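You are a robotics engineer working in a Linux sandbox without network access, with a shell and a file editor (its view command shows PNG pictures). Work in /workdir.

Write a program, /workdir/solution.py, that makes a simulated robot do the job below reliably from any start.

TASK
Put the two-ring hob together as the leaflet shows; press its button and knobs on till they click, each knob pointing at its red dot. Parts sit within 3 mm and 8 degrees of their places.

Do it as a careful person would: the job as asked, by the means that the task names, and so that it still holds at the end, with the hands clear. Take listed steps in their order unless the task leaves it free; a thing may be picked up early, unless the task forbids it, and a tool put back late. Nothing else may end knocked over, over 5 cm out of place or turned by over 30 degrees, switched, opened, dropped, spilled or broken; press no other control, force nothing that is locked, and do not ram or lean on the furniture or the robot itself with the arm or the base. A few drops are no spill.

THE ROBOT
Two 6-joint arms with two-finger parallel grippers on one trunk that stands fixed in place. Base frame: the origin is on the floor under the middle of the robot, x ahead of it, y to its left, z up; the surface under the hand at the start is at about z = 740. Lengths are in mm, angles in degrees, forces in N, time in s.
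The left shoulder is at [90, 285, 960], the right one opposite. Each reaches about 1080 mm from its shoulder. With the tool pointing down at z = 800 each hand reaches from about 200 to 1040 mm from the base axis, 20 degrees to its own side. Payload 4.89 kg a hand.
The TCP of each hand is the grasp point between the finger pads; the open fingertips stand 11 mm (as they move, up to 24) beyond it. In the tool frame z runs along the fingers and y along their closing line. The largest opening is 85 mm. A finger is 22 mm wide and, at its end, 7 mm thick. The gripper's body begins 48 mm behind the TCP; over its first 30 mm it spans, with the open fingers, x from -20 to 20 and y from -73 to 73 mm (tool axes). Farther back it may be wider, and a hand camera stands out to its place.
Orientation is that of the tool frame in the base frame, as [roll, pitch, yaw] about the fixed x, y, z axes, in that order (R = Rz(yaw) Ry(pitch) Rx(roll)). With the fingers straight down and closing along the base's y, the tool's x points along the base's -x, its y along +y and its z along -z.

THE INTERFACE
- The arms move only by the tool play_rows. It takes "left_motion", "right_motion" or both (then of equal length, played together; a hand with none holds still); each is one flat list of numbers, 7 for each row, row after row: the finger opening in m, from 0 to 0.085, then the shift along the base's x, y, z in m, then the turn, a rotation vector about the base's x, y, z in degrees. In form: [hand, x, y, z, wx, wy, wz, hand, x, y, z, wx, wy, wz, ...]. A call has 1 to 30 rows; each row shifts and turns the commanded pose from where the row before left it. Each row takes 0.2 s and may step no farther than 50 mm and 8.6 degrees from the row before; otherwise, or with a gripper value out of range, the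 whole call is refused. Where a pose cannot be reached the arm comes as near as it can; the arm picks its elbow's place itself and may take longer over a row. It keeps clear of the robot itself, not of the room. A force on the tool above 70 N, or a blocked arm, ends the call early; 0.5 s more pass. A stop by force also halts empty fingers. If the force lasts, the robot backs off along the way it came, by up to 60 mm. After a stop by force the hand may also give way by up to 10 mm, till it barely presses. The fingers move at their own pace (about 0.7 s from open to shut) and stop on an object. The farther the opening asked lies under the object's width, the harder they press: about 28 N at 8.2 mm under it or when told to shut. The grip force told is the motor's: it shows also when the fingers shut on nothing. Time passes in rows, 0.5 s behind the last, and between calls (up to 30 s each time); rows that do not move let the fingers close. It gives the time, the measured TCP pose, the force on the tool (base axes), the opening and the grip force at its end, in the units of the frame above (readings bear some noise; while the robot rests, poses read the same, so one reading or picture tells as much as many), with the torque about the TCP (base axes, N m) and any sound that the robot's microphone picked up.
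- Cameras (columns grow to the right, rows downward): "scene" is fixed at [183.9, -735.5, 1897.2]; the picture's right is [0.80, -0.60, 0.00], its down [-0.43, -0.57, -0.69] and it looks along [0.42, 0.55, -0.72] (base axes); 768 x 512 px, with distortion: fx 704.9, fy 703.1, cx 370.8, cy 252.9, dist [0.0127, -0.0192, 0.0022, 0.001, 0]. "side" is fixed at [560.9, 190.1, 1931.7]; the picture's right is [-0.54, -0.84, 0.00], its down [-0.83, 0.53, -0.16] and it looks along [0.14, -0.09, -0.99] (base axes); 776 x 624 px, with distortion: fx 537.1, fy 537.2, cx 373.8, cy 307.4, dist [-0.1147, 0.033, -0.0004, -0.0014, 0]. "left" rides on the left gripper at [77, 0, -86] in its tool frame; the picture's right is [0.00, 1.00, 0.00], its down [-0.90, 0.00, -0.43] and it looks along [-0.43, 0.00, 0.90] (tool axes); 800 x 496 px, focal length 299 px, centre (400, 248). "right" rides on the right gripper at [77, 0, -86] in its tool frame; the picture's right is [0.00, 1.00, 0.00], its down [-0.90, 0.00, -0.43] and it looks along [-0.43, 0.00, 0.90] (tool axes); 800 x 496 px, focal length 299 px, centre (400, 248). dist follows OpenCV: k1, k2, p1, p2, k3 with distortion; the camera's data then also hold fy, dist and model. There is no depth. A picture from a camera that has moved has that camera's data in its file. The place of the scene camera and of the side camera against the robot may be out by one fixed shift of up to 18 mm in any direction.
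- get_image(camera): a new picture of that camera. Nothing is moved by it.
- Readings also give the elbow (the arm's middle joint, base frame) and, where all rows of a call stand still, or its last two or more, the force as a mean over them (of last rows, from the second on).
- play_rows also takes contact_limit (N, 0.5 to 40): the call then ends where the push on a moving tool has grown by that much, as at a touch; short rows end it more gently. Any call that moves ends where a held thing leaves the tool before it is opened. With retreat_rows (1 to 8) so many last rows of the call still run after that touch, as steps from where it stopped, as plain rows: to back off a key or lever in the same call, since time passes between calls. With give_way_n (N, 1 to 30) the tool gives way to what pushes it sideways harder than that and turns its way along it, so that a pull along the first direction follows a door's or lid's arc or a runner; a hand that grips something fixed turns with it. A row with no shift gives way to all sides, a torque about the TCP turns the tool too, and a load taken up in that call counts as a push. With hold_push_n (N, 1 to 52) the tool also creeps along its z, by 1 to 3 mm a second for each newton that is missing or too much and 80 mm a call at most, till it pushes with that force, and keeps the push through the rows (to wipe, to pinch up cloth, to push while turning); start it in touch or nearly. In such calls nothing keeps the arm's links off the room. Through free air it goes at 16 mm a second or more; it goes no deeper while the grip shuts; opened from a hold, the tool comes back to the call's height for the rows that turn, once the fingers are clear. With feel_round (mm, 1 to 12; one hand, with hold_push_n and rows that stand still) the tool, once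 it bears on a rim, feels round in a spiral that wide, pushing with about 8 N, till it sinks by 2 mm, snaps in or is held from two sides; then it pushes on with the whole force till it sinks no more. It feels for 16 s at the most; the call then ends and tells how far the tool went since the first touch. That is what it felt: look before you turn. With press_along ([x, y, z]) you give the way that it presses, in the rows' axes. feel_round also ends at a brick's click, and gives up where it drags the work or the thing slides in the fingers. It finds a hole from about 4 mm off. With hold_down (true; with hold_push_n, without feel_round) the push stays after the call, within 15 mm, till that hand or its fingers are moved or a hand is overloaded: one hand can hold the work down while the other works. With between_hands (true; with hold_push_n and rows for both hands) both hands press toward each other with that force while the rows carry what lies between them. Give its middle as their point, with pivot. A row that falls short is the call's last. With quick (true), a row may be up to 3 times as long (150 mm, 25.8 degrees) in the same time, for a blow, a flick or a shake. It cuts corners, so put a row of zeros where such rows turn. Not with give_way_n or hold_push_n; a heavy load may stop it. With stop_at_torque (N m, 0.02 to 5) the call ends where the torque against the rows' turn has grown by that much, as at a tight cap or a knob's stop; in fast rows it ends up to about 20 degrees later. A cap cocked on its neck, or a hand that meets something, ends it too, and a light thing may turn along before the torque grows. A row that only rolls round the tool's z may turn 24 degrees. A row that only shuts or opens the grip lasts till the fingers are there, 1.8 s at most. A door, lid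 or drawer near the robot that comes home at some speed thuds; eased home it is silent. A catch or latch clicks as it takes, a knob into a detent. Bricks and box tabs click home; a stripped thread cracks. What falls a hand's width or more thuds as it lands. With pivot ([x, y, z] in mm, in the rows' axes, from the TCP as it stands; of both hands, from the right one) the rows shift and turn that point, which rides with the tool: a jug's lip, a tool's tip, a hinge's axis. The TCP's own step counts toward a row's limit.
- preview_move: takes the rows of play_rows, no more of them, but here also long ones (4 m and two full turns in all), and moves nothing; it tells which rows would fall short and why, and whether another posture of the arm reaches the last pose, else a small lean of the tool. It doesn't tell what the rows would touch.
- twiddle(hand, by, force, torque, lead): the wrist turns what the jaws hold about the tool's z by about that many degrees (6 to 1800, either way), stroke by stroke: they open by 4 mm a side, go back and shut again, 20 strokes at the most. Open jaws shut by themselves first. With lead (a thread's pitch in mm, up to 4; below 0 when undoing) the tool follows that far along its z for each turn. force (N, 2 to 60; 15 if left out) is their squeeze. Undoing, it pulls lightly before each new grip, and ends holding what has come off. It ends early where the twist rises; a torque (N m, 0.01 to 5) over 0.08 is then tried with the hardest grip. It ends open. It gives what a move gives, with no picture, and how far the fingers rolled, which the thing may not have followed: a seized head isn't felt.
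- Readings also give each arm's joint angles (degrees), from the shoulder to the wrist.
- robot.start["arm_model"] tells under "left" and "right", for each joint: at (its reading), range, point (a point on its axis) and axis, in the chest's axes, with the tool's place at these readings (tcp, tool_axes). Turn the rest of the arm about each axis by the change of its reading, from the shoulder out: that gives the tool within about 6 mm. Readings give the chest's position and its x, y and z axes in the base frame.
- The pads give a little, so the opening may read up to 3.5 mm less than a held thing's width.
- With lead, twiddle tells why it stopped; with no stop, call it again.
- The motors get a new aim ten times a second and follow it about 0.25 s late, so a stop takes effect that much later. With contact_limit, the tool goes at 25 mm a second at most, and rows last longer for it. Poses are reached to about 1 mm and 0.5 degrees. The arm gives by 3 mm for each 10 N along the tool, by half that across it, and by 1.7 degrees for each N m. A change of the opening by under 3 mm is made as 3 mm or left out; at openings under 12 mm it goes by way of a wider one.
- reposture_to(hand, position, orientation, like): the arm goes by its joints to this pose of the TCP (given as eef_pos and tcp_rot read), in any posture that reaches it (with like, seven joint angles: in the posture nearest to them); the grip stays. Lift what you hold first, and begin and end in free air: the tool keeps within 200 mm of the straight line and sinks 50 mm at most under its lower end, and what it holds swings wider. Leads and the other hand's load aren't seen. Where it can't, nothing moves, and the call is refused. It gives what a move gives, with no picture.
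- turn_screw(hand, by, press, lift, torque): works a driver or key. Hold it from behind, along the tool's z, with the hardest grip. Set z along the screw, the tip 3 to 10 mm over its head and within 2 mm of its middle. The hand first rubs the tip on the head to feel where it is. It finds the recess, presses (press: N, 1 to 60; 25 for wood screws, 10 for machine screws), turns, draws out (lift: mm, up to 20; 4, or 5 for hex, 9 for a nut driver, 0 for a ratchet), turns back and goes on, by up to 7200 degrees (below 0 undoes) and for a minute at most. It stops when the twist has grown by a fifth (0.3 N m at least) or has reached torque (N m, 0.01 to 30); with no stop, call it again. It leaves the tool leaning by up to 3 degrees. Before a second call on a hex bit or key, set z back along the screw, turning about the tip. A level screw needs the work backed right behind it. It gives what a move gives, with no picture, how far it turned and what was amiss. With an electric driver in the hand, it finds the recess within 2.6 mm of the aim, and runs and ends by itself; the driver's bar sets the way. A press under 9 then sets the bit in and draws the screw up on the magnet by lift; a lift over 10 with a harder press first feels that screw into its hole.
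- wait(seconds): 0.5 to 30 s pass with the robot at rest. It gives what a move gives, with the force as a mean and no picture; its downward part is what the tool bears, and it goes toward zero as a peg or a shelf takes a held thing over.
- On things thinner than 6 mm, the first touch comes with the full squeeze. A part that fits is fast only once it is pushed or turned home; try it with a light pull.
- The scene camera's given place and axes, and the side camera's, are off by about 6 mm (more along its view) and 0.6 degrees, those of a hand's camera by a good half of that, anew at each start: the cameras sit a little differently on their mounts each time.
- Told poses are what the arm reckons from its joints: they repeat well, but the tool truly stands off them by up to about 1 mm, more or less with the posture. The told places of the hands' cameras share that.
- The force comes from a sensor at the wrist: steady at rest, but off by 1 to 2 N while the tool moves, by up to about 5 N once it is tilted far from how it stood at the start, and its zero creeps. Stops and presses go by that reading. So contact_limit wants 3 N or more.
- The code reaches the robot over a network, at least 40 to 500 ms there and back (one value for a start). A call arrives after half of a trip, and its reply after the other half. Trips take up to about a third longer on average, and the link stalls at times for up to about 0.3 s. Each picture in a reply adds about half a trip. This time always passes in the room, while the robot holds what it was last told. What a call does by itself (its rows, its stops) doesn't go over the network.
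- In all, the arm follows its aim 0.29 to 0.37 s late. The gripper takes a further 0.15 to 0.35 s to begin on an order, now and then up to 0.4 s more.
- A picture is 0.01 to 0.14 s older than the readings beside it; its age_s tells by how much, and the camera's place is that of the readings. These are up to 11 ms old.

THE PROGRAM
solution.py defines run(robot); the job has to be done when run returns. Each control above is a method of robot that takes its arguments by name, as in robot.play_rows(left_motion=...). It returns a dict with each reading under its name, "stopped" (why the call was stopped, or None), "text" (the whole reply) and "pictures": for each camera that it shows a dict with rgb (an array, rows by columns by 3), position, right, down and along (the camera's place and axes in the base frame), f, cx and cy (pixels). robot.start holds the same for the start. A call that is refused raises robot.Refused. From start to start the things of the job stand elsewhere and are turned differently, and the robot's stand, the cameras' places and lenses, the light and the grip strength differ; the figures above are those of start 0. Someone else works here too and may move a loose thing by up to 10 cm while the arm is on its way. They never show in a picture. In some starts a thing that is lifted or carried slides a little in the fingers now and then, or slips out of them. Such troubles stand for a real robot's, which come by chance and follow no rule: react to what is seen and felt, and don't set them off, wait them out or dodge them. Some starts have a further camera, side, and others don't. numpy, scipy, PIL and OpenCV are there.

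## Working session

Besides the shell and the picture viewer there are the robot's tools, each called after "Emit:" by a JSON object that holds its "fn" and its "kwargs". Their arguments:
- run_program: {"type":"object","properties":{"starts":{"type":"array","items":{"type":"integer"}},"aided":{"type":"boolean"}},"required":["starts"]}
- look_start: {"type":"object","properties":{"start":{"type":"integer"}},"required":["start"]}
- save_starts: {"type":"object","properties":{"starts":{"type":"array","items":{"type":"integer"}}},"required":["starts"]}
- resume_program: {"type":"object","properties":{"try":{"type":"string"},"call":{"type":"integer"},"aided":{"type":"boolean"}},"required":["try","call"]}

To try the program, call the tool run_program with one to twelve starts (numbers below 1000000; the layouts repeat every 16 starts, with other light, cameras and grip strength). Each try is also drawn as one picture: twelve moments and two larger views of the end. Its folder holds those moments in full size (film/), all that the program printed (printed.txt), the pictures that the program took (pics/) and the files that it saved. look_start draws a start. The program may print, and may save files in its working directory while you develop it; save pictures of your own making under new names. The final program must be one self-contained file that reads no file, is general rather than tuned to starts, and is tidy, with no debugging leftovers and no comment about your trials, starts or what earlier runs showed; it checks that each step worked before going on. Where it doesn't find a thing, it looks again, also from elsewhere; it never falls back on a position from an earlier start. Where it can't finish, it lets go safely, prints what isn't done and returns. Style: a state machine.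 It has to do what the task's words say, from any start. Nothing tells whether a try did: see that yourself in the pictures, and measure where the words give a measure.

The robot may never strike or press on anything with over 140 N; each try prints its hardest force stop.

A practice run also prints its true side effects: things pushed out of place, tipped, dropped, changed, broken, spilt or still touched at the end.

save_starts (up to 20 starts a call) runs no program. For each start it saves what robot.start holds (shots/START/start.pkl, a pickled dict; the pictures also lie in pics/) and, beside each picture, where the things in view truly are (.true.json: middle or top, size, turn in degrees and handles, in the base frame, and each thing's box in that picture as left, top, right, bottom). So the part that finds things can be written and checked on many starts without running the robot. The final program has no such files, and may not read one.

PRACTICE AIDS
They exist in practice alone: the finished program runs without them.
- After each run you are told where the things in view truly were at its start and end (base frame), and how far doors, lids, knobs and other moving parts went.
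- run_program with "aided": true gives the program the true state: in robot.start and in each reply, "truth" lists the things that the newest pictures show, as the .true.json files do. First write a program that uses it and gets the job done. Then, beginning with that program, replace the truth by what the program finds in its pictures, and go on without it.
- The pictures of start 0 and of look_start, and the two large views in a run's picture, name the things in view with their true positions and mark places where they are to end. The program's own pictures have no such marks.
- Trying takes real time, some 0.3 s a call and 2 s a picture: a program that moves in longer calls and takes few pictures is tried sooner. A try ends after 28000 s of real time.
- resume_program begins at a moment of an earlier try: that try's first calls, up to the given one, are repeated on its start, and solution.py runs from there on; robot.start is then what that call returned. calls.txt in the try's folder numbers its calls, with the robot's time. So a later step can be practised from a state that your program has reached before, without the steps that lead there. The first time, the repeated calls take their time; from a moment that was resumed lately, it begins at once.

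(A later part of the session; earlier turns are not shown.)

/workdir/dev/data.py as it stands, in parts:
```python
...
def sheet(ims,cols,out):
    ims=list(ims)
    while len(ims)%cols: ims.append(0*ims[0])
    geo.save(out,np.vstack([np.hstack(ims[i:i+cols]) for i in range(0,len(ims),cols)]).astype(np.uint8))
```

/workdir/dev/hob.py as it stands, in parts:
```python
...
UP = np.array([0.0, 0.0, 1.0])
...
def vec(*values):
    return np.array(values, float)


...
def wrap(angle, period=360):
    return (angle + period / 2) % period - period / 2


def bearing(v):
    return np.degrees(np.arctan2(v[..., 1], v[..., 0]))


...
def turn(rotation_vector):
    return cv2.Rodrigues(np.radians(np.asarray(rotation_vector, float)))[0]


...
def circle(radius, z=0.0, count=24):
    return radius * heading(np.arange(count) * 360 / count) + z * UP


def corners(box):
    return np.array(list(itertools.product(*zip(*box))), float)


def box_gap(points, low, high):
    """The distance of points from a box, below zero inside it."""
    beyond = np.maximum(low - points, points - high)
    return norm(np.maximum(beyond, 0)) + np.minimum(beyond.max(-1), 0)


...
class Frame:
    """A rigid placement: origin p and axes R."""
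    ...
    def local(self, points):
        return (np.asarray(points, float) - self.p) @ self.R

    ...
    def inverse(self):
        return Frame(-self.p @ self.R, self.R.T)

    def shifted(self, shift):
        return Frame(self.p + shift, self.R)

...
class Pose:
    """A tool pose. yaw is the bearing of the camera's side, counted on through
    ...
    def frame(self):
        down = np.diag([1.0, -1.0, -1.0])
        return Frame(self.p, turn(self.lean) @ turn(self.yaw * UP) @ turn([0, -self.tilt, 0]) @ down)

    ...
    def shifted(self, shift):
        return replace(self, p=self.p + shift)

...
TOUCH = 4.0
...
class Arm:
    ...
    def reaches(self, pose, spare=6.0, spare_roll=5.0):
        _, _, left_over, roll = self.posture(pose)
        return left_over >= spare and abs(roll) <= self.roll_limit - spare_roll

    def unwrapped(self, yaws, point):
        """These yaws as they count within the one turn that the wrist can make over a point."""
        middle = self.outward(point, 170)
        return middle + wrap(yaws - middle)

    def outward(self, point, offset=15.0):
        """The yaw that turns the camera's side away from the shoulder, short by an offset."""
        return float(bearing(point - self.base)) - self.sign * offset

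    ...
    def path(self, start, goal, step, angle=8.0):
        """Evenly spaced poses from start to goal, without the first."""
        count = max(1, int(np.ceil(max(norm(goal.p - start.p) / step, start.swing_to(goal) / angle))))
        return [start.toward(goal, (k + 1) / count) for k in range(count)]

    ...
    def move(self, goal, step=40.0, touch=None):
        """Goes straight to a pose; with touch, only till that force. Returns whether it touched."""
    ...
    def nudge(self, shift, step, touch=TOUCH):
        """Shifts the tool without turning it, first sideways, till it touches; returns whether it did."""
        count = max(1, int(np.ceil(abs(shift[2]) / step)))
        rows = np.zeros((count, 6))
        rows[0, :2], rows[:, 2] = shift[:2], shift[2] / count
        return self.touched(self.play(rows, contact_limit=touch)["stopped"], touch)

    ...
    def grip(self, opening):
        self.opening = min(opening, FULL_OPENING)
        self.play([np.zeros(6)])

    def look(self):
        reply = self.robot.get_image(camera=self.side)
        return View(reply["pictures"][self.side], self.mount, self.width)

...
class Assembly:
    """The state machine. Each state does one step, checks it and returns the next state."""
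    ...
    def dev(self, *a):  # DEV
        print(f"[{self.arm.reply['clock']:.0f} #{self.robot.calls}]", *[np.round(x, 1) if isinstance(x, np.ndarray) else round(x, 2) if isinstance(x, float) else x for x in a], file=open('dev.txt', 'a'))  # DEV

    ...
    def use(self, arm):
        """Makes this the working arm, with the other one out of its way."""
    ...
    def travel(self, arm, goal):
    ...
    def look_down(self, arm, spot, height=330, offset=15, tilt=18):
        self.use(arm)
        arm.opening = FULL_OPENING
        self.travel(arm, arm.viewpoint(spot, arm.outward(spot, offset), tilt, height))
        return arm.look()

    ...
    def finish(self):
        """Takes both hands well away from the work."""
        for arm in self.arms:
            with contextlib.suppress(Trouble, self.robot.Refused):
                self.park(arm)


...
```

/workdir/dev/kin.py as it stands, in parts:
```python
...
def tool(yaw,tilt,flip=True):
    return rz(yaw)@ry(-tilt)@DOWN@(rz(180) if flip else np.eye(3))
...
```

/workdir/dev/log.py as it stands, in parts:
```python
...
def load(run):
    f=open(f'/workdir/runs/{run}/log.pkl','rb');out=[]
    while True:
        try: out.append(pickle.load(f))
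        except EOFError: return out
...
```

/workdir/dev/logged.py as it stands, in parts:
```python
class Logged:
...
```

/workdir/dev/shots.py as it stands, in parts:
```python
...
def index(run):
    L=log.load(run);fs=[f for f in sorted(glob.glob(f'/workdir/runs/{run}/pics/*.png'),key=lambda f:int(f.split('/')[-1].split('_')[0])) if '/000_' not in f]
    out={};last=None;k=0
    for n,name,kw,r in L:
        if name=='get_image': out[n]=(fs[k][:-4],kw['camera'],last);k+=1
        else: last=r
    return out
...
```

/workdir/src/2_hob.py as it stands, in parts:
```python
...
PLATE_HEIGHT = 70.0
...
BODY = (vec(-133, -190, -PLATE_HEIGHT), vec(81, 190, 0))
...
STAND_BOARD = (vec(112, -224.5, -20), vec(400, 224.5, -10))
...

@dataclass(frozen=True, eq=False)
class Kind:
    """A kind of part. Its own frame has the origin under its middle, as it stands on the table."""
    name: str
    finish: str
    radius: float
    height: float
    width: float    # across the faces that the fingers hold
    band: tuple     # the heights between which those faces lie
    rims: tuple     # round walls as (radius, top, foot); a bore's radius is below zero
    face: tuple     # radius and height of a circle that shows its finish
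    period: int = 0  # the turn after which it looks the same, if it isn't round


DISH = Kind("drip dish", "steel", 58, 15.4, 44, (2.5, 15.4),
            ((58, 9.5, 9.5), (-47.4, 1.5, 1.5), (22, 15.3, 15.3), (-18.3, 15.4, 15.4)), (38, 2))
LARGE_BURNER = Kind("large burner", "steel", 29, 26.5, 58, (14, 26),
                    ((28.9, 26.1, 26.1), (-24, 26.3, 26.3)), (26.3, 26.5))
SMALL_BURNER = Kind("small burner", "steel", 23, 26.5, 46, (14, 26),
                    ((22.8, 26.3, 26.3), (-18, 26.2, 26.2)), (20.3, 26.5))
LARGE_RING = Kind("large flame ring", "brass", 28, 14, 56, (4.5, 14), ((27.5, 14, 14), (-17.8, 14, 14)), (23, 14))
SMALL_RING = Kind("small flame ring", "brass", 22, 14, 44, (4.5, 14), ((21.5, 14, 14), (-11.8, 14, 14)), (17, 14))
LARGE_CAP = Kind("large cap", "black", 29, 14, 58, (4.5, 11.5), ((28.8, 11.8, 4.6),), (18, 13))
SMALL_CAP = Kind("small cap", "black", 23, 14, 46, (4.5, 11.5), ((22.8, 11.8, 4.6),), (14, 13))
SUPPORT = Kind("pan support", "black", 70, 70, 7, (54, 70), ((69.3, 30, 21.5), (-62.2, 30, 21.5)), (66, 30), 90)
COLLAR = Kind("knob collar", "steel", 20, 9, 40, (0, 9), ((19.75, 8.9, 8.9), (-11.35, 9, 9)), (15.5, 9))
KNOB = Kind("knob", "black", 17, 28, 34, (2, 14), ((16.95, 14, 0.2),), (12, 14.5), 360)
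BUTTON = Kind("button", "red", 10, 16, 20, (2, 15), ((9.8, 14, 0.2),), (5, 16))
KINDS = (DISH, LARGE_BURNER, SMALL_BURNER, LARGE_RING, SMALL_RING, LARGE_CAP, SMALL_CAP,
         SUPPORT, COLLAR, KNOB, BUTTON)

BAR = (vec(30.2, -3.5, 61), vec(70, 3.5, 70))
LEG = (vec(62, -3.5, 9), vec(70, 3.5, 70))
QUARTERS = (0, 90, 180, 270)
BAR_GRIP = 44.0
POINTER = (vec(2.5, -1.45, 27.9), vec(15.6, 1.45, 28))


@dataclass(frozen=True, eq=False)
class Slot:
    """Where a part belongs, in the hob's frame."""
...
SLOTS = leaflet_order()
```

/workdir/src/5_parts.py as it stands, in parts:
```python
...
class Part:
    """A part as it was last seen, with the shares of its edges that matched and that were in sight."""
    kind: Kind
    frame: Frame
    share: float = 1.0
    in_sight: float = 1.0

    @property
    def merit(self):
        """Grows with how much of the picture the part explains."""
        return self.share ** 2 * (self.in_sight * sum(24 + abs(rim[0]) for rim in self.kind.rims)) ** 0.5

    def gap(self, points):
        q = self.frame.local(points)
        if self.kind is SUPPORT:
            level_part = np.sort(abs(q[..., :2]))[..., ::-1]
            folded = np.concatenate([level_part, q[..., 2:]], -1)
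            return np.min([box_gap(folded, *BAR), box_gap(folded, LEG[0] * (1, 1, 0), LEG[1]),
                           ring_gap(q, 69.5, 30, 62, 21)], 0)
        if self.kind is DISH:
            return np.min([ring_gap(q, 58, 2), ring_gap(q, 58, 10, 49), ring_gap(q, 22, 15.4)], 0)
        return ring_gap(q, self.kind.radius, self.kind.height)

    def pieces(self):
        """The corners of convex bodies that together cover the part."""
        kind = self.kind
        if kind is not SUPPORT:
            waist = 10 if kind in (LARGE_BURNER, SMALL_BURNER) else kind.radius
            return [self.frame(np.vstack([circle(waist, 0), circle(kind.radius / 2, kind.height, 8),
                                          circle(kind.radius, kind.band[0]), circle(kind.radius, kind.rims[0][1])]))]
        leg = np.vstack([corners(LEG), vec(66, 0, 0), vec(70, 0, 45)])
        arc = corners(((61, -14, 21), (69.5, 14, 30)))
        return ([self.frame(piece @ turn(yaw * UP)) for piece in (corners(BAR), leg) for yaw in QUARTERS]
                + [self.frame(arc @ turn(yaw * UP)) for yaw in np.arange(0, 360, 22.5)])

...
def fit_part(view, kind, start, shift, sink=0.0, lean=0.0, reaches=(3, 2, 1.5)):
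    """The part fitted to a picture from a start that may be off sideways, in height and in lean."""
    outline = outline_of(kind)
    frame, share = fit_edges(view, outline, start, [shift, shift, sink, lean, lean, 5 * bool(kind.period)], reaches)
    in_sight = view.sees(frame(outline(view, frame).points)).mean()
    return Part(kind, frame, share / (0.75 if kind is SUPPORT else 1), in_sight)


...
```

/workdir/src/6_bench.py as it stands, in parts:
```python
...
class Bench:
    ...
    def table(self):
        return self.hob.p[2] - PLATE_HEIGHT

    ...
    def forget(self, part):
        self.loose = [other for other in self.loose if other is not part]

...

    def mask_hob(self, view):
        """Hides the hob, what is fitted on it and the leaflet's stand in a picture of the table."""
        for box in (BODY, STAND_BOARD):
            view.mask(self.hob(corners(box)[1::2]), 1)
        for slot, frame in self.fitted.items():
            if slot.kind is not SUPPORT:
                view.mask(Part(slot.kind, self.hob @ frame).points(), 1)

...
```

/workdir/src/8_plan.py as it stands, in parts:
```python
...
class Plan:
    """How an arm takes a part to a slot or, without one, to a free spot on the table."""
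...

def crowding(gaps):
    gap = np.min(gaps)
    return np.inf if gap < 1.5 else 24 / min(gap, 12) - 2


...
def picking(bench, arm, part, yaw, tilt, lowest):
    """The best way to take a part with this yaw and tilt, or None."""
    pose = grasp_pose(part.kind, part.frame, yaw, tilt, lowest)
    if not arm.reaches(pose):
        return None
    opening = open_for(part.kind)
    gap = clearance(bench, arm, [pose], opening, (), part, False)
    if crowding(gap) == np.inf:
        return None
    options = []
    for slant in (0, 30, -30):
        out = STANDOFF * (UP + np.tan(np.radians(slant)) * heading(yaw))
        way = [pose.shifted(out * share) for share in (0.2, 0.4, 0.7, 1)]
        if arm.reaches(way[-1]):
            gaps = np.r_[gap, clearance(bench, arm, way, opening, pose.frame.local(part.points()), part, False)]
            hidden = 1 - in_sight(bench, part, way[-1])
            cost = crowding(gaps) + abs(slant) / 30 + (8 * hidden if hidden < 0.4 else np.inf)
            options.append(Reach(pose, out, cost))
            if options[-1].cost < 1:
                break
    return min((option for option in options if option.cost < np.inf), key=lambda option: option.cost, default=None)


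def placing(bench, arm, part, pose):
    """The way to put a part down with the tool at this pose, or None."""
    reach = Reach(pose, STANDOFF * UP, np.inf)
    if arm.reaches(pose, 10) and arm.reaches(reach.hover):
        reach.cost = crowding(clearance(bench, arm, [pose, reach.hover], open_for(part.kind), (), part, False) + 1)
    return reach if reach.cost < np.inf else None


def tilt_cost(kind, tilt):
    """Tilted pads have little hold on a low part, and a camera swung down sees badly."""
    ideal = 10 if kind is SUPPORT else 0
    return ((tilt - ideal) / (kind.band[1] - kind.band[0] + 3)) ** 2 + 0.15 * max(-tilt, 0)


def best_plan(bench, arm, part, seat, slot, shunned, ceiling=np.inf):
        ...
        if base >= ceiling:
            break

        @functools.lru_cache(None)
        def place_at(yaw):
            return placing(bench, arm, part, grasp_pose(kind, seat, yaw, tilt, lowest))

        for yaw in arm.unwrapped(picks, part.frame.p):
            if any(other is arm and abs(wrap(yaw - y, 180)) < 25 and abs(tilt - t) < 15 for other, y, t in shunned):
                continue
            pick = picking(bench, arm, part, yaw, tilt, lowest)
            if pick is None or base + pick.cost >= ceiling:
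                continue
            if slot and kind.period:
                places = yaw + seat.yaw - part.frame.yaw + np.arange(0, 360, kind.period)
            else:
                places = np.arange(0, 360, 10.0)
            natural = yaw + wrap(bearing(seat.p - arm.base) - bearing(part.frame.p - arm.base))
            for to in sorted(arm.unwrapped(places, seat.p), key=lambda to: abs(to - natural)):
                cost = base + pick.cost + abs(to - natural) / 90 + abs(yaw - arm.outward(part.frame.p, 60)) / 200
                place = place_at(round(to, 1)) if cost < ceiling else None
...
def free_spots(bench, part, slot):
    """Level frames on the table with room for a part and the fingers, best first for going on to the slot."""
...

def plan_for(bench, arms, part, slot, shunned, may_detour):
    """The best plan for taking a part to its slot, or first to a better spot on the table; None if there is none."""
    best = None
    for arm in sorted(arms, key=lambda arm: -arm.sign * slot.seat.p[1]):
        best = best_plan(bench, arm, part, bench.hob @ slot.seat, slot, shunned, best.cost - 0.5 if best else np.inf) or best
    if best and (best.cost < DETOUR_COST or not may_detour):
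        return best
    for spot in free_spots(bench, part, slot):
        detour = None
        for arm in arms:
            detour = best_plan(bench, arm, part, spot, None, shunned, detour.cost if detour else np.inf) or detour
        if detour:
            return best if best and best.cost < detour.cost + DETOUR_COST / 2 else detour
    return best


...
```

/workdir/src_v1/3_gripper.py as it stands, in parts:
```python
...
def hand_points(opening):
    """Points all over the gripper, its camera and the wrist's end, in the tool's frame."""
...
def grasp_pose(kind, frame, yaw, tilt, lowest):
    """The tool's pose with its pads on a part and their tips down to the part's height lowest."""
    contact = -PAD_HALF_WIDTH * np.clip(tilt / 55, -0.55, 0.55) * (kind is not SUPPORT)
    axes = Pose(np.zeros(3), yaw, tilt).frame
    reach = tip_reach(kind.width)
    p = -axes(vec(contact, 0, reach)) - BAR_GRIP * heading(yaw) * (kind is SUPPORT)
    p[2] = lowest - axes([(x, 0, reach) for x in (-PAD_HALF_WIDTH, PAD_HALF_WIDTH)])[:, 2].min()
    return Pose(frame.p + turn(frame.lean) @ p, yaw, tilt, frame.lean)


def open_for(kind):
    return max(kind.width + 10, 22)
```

View /workdir/v/a.png

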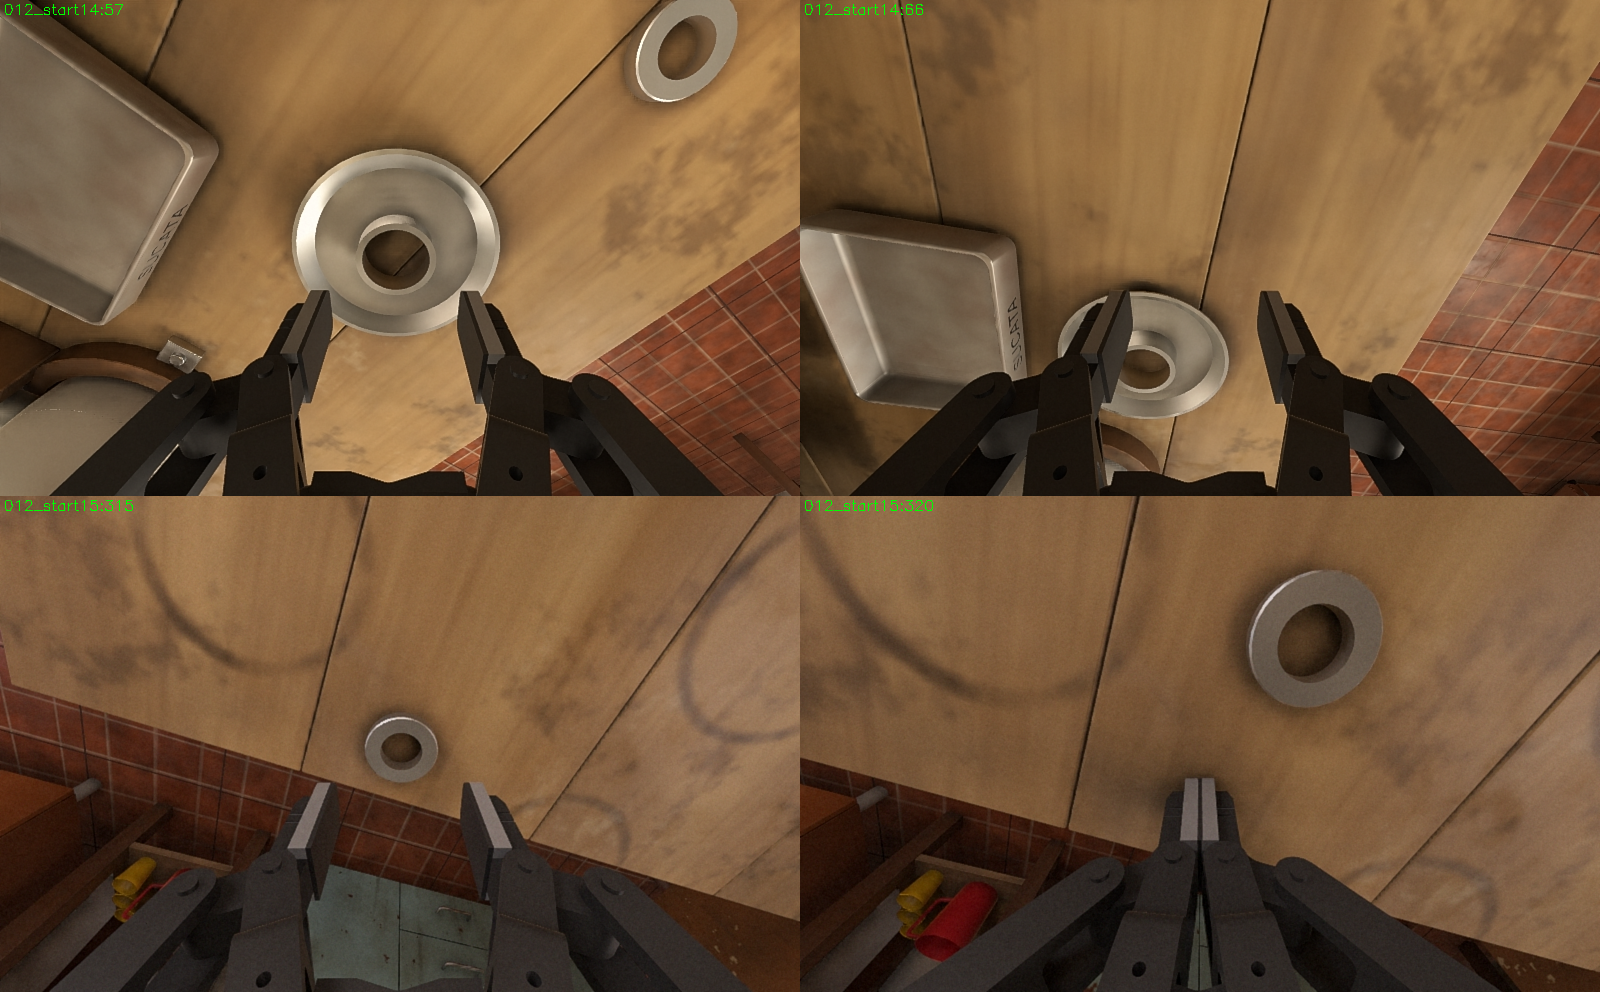

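```bash
cd /workdir && cat dev/log.py dev/data.py | head -70; grep -l "left the tool\|slipped" runs/*/dev.txt runs/*/printed.txt; python3 - <<'E'
import sys; sys.path.insert(0,'dev')
import log,glob,pickle
import numpy as np
for d in sorted(glob.glob('runs/*')):
    run=d.split('/')[1]
    try: L=log.load(run)
    except Exception as e: continue
    last=None
    for n,name,k,r in L:
        if name=='play_rows' and r.get('stopped') and 'left the tool' in r['stopped']:
            s='left' if 'left_motion' in k else 'right'
            m=np.array(k[s+'_motion']).reshape(-1,7)
            print(run,n,s,'w',last[s+'_gripper_width'],'->',r[s+'_gripper_width'],'from',last[s+'_eef_pos'],'at',r[s+'_eef_pos'],'goal',np.round(m[:,1:4].sum(0)*1000),len(m),r.get('heard'),r['stopped'][:40])
        if name=='play_rows': last=r
E
```

```text
import pickle,sys,numpy as np
def load(run):
    f=open(f'/workdir/runs/{run}/log.pkl','rb');out=[]
    while True:
        try: out.append(pickle.load(f))
        except EOFError: return out
if __name__=='__main__':
    np.set_printoptions(precision=1,suppress=True,linewidth=200)
    for n,name,k,r in load(sys.argv[1]):
        if int(sys.argv[2])<=n<=int(sys.argv[3]):
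            if name=='get_image': print(n,name,k);continue
            s='left' if 'left_motion' in k else 'right';m=np.array(k[s+'_motion']).reshape(-1,7)
            print(n,s[0],len(m),'open %.0f'%(m[-1,0]*1000),m[:,1:4].sum(0)*1000,m[:,4:].sum(0),{a:b for a,b in k.items() if 'motion' not in a},'->',r['clock'],r[s+'_eef_pos'],r[s+'_tcp_rot'],'F',r[s+'_contact_force'],'w',r[s+'_gripper_width'],(r['stopped'] or '')[:60],r.get('heard',''))
            if len(sys.argv)>4: print('     ',r['text'].split('\nclock')[0][:400])
import sys,glob,json,pickle,cv2,numpy as np
sys.path.insert(0,'/workdir/dev')
import geo
from hob import *
RUNS=['runs/007_start17']+['runs/008_start%d'%s for s in (16,18,24,26,28,29)]
def survey(run,n=4):
    cal=pickle.load(open('/workdir/'+run+'/cal.pkl','rb'));out=[]
    for side in ('left','right'):
        for f in sorted(glob.glob(f'/workdir/{run}/pics/*_{side}.png'))[-n:]:
            v=View(geo.load(f[:-4]),cal[side][2],85);v.side=side;v.hob=level(cal[side][0],cal[side][1]);v.name=f;v.raw=geo.load(f[:-4])['rgb'];out.append(v)
    return out
def truth(start):
    T={}
    for f in glob.glob(f'/workdir/shots/{start%16}/pics/*.true.json'):
        for t in json.load(open(f))['things']: T[(t['name'],tuple(t['centre']))]=t
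    return list(T.values())
def orth(v,c,half,res):
    g=grid(half,res)[::-1,::-1]+c
    return cv2.remap(v.raw,v.project(g).astype(np.float32),None,cv2.INTER_CUBIC)
def sheet(ims,cols,out):
    ims=list(ims)
    while len(ims)%cols: ims.append(0*ims[0])
    geo.save(out,np.vstack([np.hstack(ims[i:i+cols]) for i in range(0,len(ims),cols)]).astype(np.uint8))
runs/011_start10/dev.txt
runs/011_start6/dev.txt
runs/011_start10/printed.txt
runs/011_start6/printed.txt
011_start10 225 left w 54.8 -> 16.8 from [884.8, 158.9, 816.8] at [884.6, 158.8, 897.1] goal [ 0.  0. 98.] 4 None stopped in row 4 (left hand): the held t
011_start10 266 right w 42.0 -> 12.4 from [897.4, -360.1, 818.5] at [897.4, -359.9, 904.2] goal [ 0.  0. 96.] 4 None stopped in row 4 (right hand): the held 
011_start10 280 right w 43.3 -> 10.7 from [875.3, -347.9, 818.6] at [875.0, -347.7, 915.0] goal [ 0.  0. 97.] 4 None stopped in row 4 (right hand): the held 
011_start10 408 right w 42.0 -> 0.0 from [644.7, -332.5, 916.0] at [766.6, -260.8, 915.6] goal [244. 143.  -0.] 10 thud stopped in row 6 (right hand): the held 
011_start10 421 right w 42.0 -> 31.3 from [695.3, -341.8, 769.3] at [693.7, -341.2, 818.9] goal [-1.  0. 49.] 5 None stopped in row 5 (right hand): the held 
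011_start10 528 right w 8.0 -> 0.0 from [963.9, -543.3, 822.4] at [963.2, -543.0, 867.5] goal [-0.  0. 50.] 5 None stopped in row 5 (right hand): the held 
011_start6 323 right w 39.7 -> 28.5 from [551.6, -135.5, 764.4] at [550.4, -134.9, 813.1] goal [-1.  0. 50.] 5 None stopped in row 5 (right hand): the held 
```

```bash
cd /workdir && cp -r src src_v2 && python3 - <<'E'
import re
def sub(f,a,b):
    s=open(f).read(); assert s.count(a)==1,(f,a,s.count(a)); open(f,'w').write(s.replace(a,b))
s=open('src/2_hob.py').read()
i=s.index('@dataclass(frozen=True, eq=False)\nclass Kind'); j=s.index('KINDS = (')
s=s[:i]+'''@dataclass(frozen=True, eq=False)
class Kind:
    """A kind of part. Its own frame has the origin under its middle, as it stands on the table."""
    name: str
    finish: str
    radius: float
    height: float
    width: float    # across the faces that the fingers hold
    band: tuple     # the heights between which those faces lie
    rims: tuple     # the round walls that show best from above, as (radius, top, foot); a bore's radius is negative
    face: tuple     # radius and height of a circle that shows its finish
    section: tuple  # the corners (radius, height) of its round body, cut through
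    period: int = 0  # the turn after which it looks the same, if it isn't round


def burner(name, r):
    return Kind(name, "steel", r, 26.5, 2 * r, (14, 26), ((r - 0.15, 26.2, 26.2), (5 - r, 26.25, 26.25)),
                (r - 2.7, 26.5), ((r / 2 - 6.8, 0), (r / 2 - 4, 0), (r / 2 - 4, 14.6), (r, 14.6), (r, 26.3),
                                  (r - 5, 26.3), (r - 5, 18.5), (r / 2 - 6.8, 18.5)))


def flame_ring(name, r):
    return Kind(name, "brass", r, 14, 2 * r, (4.5, 14), ((r - 0.5, 14, 14), (10.2 - r, 14, 14)), (r - 5, 14),
                ((r - 10.2, 0), (r - 5, 0), (r - 5, 4.5), (r - 0.5, 4.5), (r - 0.5, 14), (r - 10.2, 14)))


def cap(name, r):
    return Kind(name, "black", r, 14, 2 * r, (4.5, 11.5), ((r - 0.2, 11.8, 4.6),), (0.61 * r, 13),
                ((0, 0), (r - 12, 0), (r - 12, 4.6), (r - 0.2, 4.6), (r - 0.2, 11.8), (0, 14)))


LARGE_BURNER, SMALL_BURNER = burner("large burner", 29), burner("small burner", 23)
LARGE_RING, SMALL_RING = flame_ring("large flame ring", 28), flame_ring("small flame ring", 22)
LARGE_CAP, SMALL_CAP = cap("large cap", 29), cap("small cap", 23)
DISH = Kind("drip dish", "steel", 58, 15.4, 44, (2.5, 15.4),
            ((58, 9.5, 9.5), (-47.4, 1.5, 1.5), (22, 15.3, 15.3), (-18.3, 15.4, 15.4)), (38, 2),
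            ((18.3, 0), (47.4, 0), (58, 9.5), (47.4, 1.5), (22, 1.5), (22, 15.3), (18.3, 15.4)))
SUPPORT = Kind("pan support", "black", 70, 70, 7, (54, 70), ((69.3, 30, 21.5), (-62.2, 30, 21.5)), (66, 30),
               ((62.2, 21.5), (69.3, 21.5), (69.3, 30), (62.2, 30)), 90)
COLLAR = Kind("knob collar", "steel", 20, 9, 40, (0, 9), ((19.75, 8.9, 8.9), (-11.35, 9, 9)), (15.5, 9),
              ((11.35, 0), (19.75, 0), (19.75, 9), (11.35, 9)))
KNOB = Kind("knob", "black", 17, 28, 34, (2, 14), ((16.95, 14, 0.2),), (12, 14.5),
            ((3.5, 0), (17, 0), (17, 14), (0, 14), (0, 12), (3.5, 12)), 360)
BUTTON = Kind("button", "red", 10, 16, 20, (2, 15), ((9.8, 14, 0.2),), (5, 16),
              ((4, 0), (9.8, 0), (9.8, 14), (0, 16), (0, 10), (4, 10)))
'''+s[j:]
open('src/2_hob.py','w').write(s)
sub('src/3_gripper.py','np.clip(tilt / 55, -0.55, 0.55)','np.clip(tilt / 60, -0.8, 0.8)')
sub('src/5_parts.py','''    def gap(self, points):
        q = self.frame.local(points)''','''    @property
    def fallen(self):
        """Whether it has to be stood up before it can be fitted."""
        return self.frame.tilt > (50 if self.kind in (DISH, SUPPORT) else 25)

    @property
    def middle(self):
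        return self.frame(np.mean(self.kind.band) * UP)

    def gap(self, points):
        q = self.frame.local(points)''')
sub('src/5_parts.py','''            waist = 10 if kind in (LARGE_BURNER, SMALL_BURNER) else kind.radius
            return [self.frame(np.vstack([circle(waist, 0), circle(kind.radius / 2, kind.height, 8),
                                          circle(kind.radius, kind.band[0]), circle(kind.radius, kind.rims[0][1])]))]
''','''            rounds = [circle(radius, z, 8 + int(radius / 2)) for radius, z in kind.section]
            return [self.frame(np.vstack(rounds + [corners(FIN)] * (kind is KNOB)))]
''')
sub('src/2_hob.py','POINTER =','FIN = (vec(-16, -4.4, 14), vec(16, 4.4, 28))\nPOINTER =')
sub('src/6_bench.py','''    def mask_hob(self''','''    def floor(self, points):
        """The height of what lies under points: the hob's plate, the stand's board or the table."""
        q = self.hob.local(points)[..., :2]
        return self.hob.p[2] + np.max([np.where(box_gap(q, low[:2], high[:2]) < 0, high[2], -PLATE_HEIGHT)
                                       for low, high in (BODY, STAND_BOARD)], 0)

    def mask_hob(self''')
sub('src/8_plan.py','''    pose = grasp_pose(part.kind, part.frame, yaw, tilt, lowest)
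    if not arm.reaches(pose):
        return None
    opening = open_for(part.kind)
''','''    pose = grasp_pose(part.kind, Frame(part.middle) if part.fallen else part.frame, yaw, tilt, lowest)
    opening = open_for(part.kind)
    if not arm.reaches(pose) or not off_floor(bench, pose, opening):
        return None
''')
sub('src/8_plan.py','''def crowding(gaps):''','''def off_floor(bench, pose, opening):
    points = pose.frame(hand_points(round(opening)))
    return np.all(points[:, 2] > bench.floor(points) + 0.5)


def crowding(gaps):''')
sub('src/8_plan.py','''def plan_for(''','''def righting_plan(bench, arms, part, slot, shunned):
    """A plan that swings a fallen part about the line between the pads, till it is upright or will topple that way."""
    shape, opening = part.frame.local(part.points()), open_for(part.kind)
    lowest = max(part.points()[:, 2].min() + 1.5 - part.middle[2], -9)
    yaws = np.arange(0, 360, 30.0) if part.frame.tilt > 168 else bearing(part.frame.R[:, 2]) + vec(0, 180)
    spots = free_spots(bench, part, slot)

    def resting(held, spot, yaw, tilt):
        """The tool's pose that rests the part on a spot."""
        pose = Pose(np.zeros(3), yaw, tilt)
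        points = (pose.frame @ held)(shape)
        return pose.shifted(spot.p - np.r_[points[:, :2].mean(0), points[:, 2].min()])

    options = []
    for arm, tilt in itertools.product(arms, range(-40, 61, 10)):
        for yaw in arm.unwrapped(yaws, part.frame.p):
            pick = not is_shunned(shunned, arm, yaw, tilt) and picking(bench, arm, part, yaw, tilt, lowest)
            if pick:
                held = pick.pose.frame.inverse() @ part.frame
                for end in range(-50, 71, 10):
                    left = (Pose(np.zeros(3), 0, end).frame @ held).tilt
                    if left < min(part.frame.tilt - 15, 95):
                        cost = pick.cost + left / 3 + (tilt / 30) ** 2 + (end / 50) ** 2
                        options.append((cost, arm, pick, held, end))
    for cost, arm, pick, held, end in sorted(options, key=lambda option: option[0])[:60]:
        for spot, offset in itertools.product(spots, (15, 50, 90, 130, 170, 210)):
            pose = resting(held, spot, arm.outward(spot.p, offset), end)
            place = off_floor(bench, pose, opening) and placing(bench, arm, part, pose)
            if place:
                return Plan(arm, part, pick, place, pose.frame @ held, None, lowest, cost)
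    return None


def plan_for(''')
sub('src/8_plan.py','''            if any(other is arm and abs(wrap(yaw - y, 180)) < 25 and abs(tilt - t) < 15 for other, y, t in shunned):
                continue
            pick = picking(bench, arm, part, yaw, tilt, lowest)
            if pick is None or base + pick.cost >= ceiling:
''','''            pick = not is_shunned(shunned, arm, yaw, tilt) and picking(bench, arm, part, yaw, tilt, lowest)
            if not pick or base + pick.cost >= ceiling:
''')
sub('src/8_plan.py','''def tilt_cost(''','''def is_shunned(shunned, arm, yaw, tilt):
    return any(other is arm and abs(wrap(yaw - y, 180)) < 25 and abs(tilt - t) < 15 for other, y, t in shunned)


def tilt_cost(''')
E
cat > dev/exp_flip.py <<'E'


def flipped(part):
    k = part.kind
    return Part(k, part.frame @ Frame(sum(k.band) * UP, turn([180, 0, 0])))


def run(robot):
    robot = Logged(robot)
    a = Assembly(robot)
    state = a.locate_hob
    while state != a.choose:
        state = state()
    b = a.bench
    for kind in (SMALL_CAP, LARGE_CAP, SMALL_RING, LARGE_RING, SMALL_BURNER, LARGE_BURNER, KNOB, BUTTON, COLLAR):
        try:
            real = next(p for p in b.loose if p.kind is kind)
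            a.slot = next(s for s in SLOTS if s.kind is kind)
            part = flipped(real)
            part.points = real.points
            b.forget(real); b.loose.append(part)
            plan = a.plan = righting_plan(b, a.arms, part, a.slot, [])
            if not plan:
                print(kind.name, 'no plan'); continue
            arm = plan.arm
            a.use(arm)
            a.dev(kind.name, arm.side, 'yaw', plan.pick.pose.yaw, plan.place.pose.yaw, 'tilt', plan.pick.pose.tilt, plan.place.pose.tilt, plan.goal.tilt, plan.goal.p)
            arm.opening = open_for(kind)
            a.travel(arm, plan.pick.hover)
            seen = fit_part(arm.look(), kind, real.frame, 3, 0, 0, (6, 3, 1.5))
            d = seen.frame.p - real.frame.p
            a.dev('   seen', d, seen.share)
            pose = plan.pick.pose.shifted(d * (seen.share > .55))
            if not arm.move(pose.shifted(plan.pick.out * 0.06), 4, TOUCH):
                arm.nudge(pose.p - arm.tool.p, 2)
            arm.grip(0)
            a.dev('   grip', arm.width, arm.tool.p - pose.p)
            arm.look()
            a.held = arm.tool.inverse() @ part.frame
            arm.move(plan.pick.hover, 10)
            a.travel(arm, plan.place.hover)
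            arm.look()
            t = arm.move(plan.place.pose.shifted(-8 * UP), 4, TOUCH)
            a.dev('   down', t, arm.tool.p - plan.place.pose.p, arm.width)
            arm.look()
            spot = Part(kind, arm.tool @ a.held).middle
            arm.grip(open_for(kind) + 10)
            a.held = None
            arm.move(plan.place.hover, 10)
            arm.look()
            spot[2] = b.table
            part.frame = Frame(spot); del part.points
            for offset, tilt, h in ((15, 18, 280), (15, 25, 170), (100, 0, 150)):
                a.look_down(arm, spot, h, offset, tilt)
        except (Trouble, robot.Refused) as e:
            print(kind.name, e)
            a.dev('TROUBLE', str(e))
            a.held = None
    a.finish()
E
./build.sh dev/exp_flip.py && python3 dev/t4.py 2>&1 | tail -20
```

```text
0 11s large burner r t35 c5.7(0.0,0.0) | large cap r STAGE t28 c2.5(0.0,0.0)
1 11s large burner r t35 c5.6(0.0,0.0)
2 12s small cap l STAGE t0 c0.0(0.0,0.0)
3 11s 
4 9s 
5 10s 
6 11s left knob l STAGE t28 c1.8(0.4,0.0)
7 11s 
8 12s 
9 10s 
10 12s small burner l STAGE t20 c0.6(0.0,0.0)
11 10s 
12 11s small flame ring r STAGE t35 c3.4(1.0,0.0)
13 9s 
14 12s 
15 11s 
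```

Emit:
{"fn": "run_program", "kwargs": {"starts": [14]}}

```text
start 14: the program ran to its end; ended at 500 s after 275 calls; force stops 0; side effects: none; picture: runs/013_start14/film.png
truly, at the start (base frame, mm): drip dish middle [667.0, 491.0, 747.0], turned -67.0 degrees; large burner middle [915.0, -302.0, 753.0], turned 25.0 degrees; large flame ring middle [665.0, 261.0, 747.0], turned -101.0 degrees; large burner cap middle [581.0, -197.0, 747.0], turned -89.0 degrees; pan support middle [932.0, 367.0, 775.0], turned -179.0 degrees; knob collar middle [636.0, 336.0, 744.0], turned -102.0 degrees; drip dish middle [615.0, -370.0, 747.0], turned -14.0 degrees; small burner middle [549.0, 269.0, 753.0], turned 79.0 degrees; small flame ring middle [766.0, -243.0, 747.0], turned 125.0 degrees; small burner cap middle [786.0, 300.0, 747.0], turned -131.0 degrees; pan support middle [780.0, -384.0, 775.0], turned -94.0 degrees; knob collar middle [594.0, -67.0, 744.0], turned 103.0 degrees; gas knob middle [557.0, 173.0, 754.0], turned 156.0 degrees; gas knob middle [584.0, 7.0, 754.0], turned 127.0 degrees; igniter button middle [609.0, 73.0, 748.0], turned -56.0 degrees; two-ring hob middle [771.0, 5.0, 786.0], turned -90.0 degrees
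truly, at the end (base frame, mm): drip dish middle [667.0, 491.0, 747.0], turned -67.0 degrees; large burner middle [693.0, -211.0, 757.0], turned 173.0 degrees; large flame ring middle [537.0, 404.0, 747.0], turned -105.0 degrees; large burner cap middle [715.0, 357.0, 747.0], turned 79.0 degrees; pan support middle [932.0, 367.0, 775.0], turned -179.0 degrees; knob collar middle [548.0, 46.0, 760.0], turned -167.0 degrees; drip dish middle [615.0, -370.0, 747.0], turned -14.0 degrees; small burner middle [629.0, 199.0, 754.0], turned -5.0 degrees; small flame ring middle [596.0, -167.0, 747.0], turned -18.0 degrees; small burner cap middle [544.0, -96.0, 747.0], turned 48.0 degrees; pan support middle [780.0, -384.0, 775.0], turned -94.0 degrees; knob collar middle [594.0, -67.0, 744.0], turned 103.0 degrees; gas knob middle [551.0, 70.0, 754.0], turned -4.0 degrees; gas knob middle [585.0, 8.0, 754.0], turned 127.0 degrees; igniter button middle [609.0, 73.0, 748.0], turned -56.0 degrees; spray face middle [730.0, 730.0, 833.0], turned -90.0 degrees
button no plan
```

```bash
cd /workdir && cat runs/013_start14/dev.txt | cut -c1-150; cat > dev/crop.py <<'E'
from shots import *
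def crops(run,ns,cols,half=110,size=260,at=None):
    ims=[]
    for n in ns:
        im=geo.load(index(run)[n][0])['rgb'];c=at or (400,270)
        im=cv2.resize(cv2.getRectSubPix(np.ascontiguousarray(im),(2*half,2*half),c),(size,size),interpolation=cv2.INTER_CUBIC)
        im=(255*(im/255.)**.65).astype(np.uint8)
        cv2.putText(im,str(n),(3,14),0,.5,(0,255,0),1);ims.append(im)
    sheet(ims,cols,'/workdir/v/a.png')
E
python3 - <<'E'
import sys; sys.path.insert(0,'dev')
from crop import *
ns=[n for n in index('013_start14') if n>52]; print(ns)
crops('013_start14',ns,8,130,230,(400,240))
E
```

```text
[30 #17] left hob [787.6   5.6 809.8] [ 2.4 -2.   1.3 -0.1  0.  -0.2] 0.09
[78 #42] right hob [788.6   5.  809.6] [1.1 2.7 3.1 0.1 0.1 0.1] 0.06
[54 #54] small cap left yaw -210.0 -97.74 tilt -40 70 70.0 [ 548.2 -106.4  759.4]
[108 #57]    seen [-0.   0.4  0. ] 0.98
[115 #60]    grip 45.2 [-0.3  0.2  0.2]
[128 #67]    down True [-0.2  0.  25.2] 45.2
[144 #80] large cap left yaw -180.0 -56.34 tilt -40 70 70.0 [725.7 353.4 765.4]
[150 #83]    seen [0.  1.2 0. ] 0.94
[157 #86]    grip 58.0 [-0.4  0.   0.3]
[172 #93]    down True [-0.   0.1  1.5] 58.0
[102 #108] small flame ring right yaw 210.0 73.21 tilt -30 70 80.0 [ 581.5 -206.3  759.9]
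[198 #111]    seen [1. 0. 0.] 0.99
[205 #114]    grip 43.6 [-0.  -0.9  0.1]
[219 #121]    down True [ 0.8 -0.  -0.4] 43.6
[193 #136] large flame ring left yaw -330.0 -54.17 tilt -40 70 70.0 [543.8 393.7 763.8]
[250 #139]    seen [-0.6 -0.5  0. ] 0.93
[257 #142]    grip 55.6 [-0.8  0.1  0.4]
[277 #150]    down True [ 0.3 -0.  -1.2] 55.6
[292 #163] small burner left yaw -330.0 -67.78 tilt -40 70 70.0 [596.8 265.7 756.7]
[304 #167]    seen [-1.3  0.2  0. ] 0.43
[311 #170]    grip 45.6 [ 0.3 -0.1  0.1]
[327 #177]    down True [ 0.4 -0.2 -2.1] 45.6
[241 #192] large burner right yaw 270.0 65.11 tilt -40 70 70.0 [ 662.8 -274.6  762.1]
[356 #195]    seen [-0.3  1.9  0. ] 0.89
[363 #198]    grip 56.8 [-0.3 -0.1 -0. ]
[379 #206]    down True [-0.3 -0.8  4.6] 56.8
[348 #221] knob left yaw -270.0 -83.33 tilt -40 70 70.0 [539.6 110.3 759.1]
[409 #224]    seen [-0.  -0.6  0. ] 0.85
[415 #227]    grip 33.6 [-0.3  0.1  0.4]
[429 #233]    down True [ 0.  -0.2  0.9] 33.6
[444 #246] knob collar left yaw -330.0 -87.85 tilt -40 70 70.0 [542.4  49.4 758.3]
[456 #249]    seen [-0.2 -0.5  0. ] 0.87
[462 #252]    grip 39.6 [-0.1  0.2  0.1]
[479 #260]    down True [ 0.3 -0.2  9.8] 39.6
[57, 61, 66, 68, 71, 74, 77, 80, 83, 87, 92, 94, 97, 100, 103, 106, 111, 115, 120, 122, 125, 128, 131, 134, 139, 143, 149, 151, 154, 157, 160, 163, 167, 171, 176, 178, 181, 184, 187, 190, 195, 199, 205, 207, 210, 213, 216, 219, 224, 228, 232, 234, 237, 240, 243, 246, 249, 253, 259, 261, 264, 267, 270, 273]
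```

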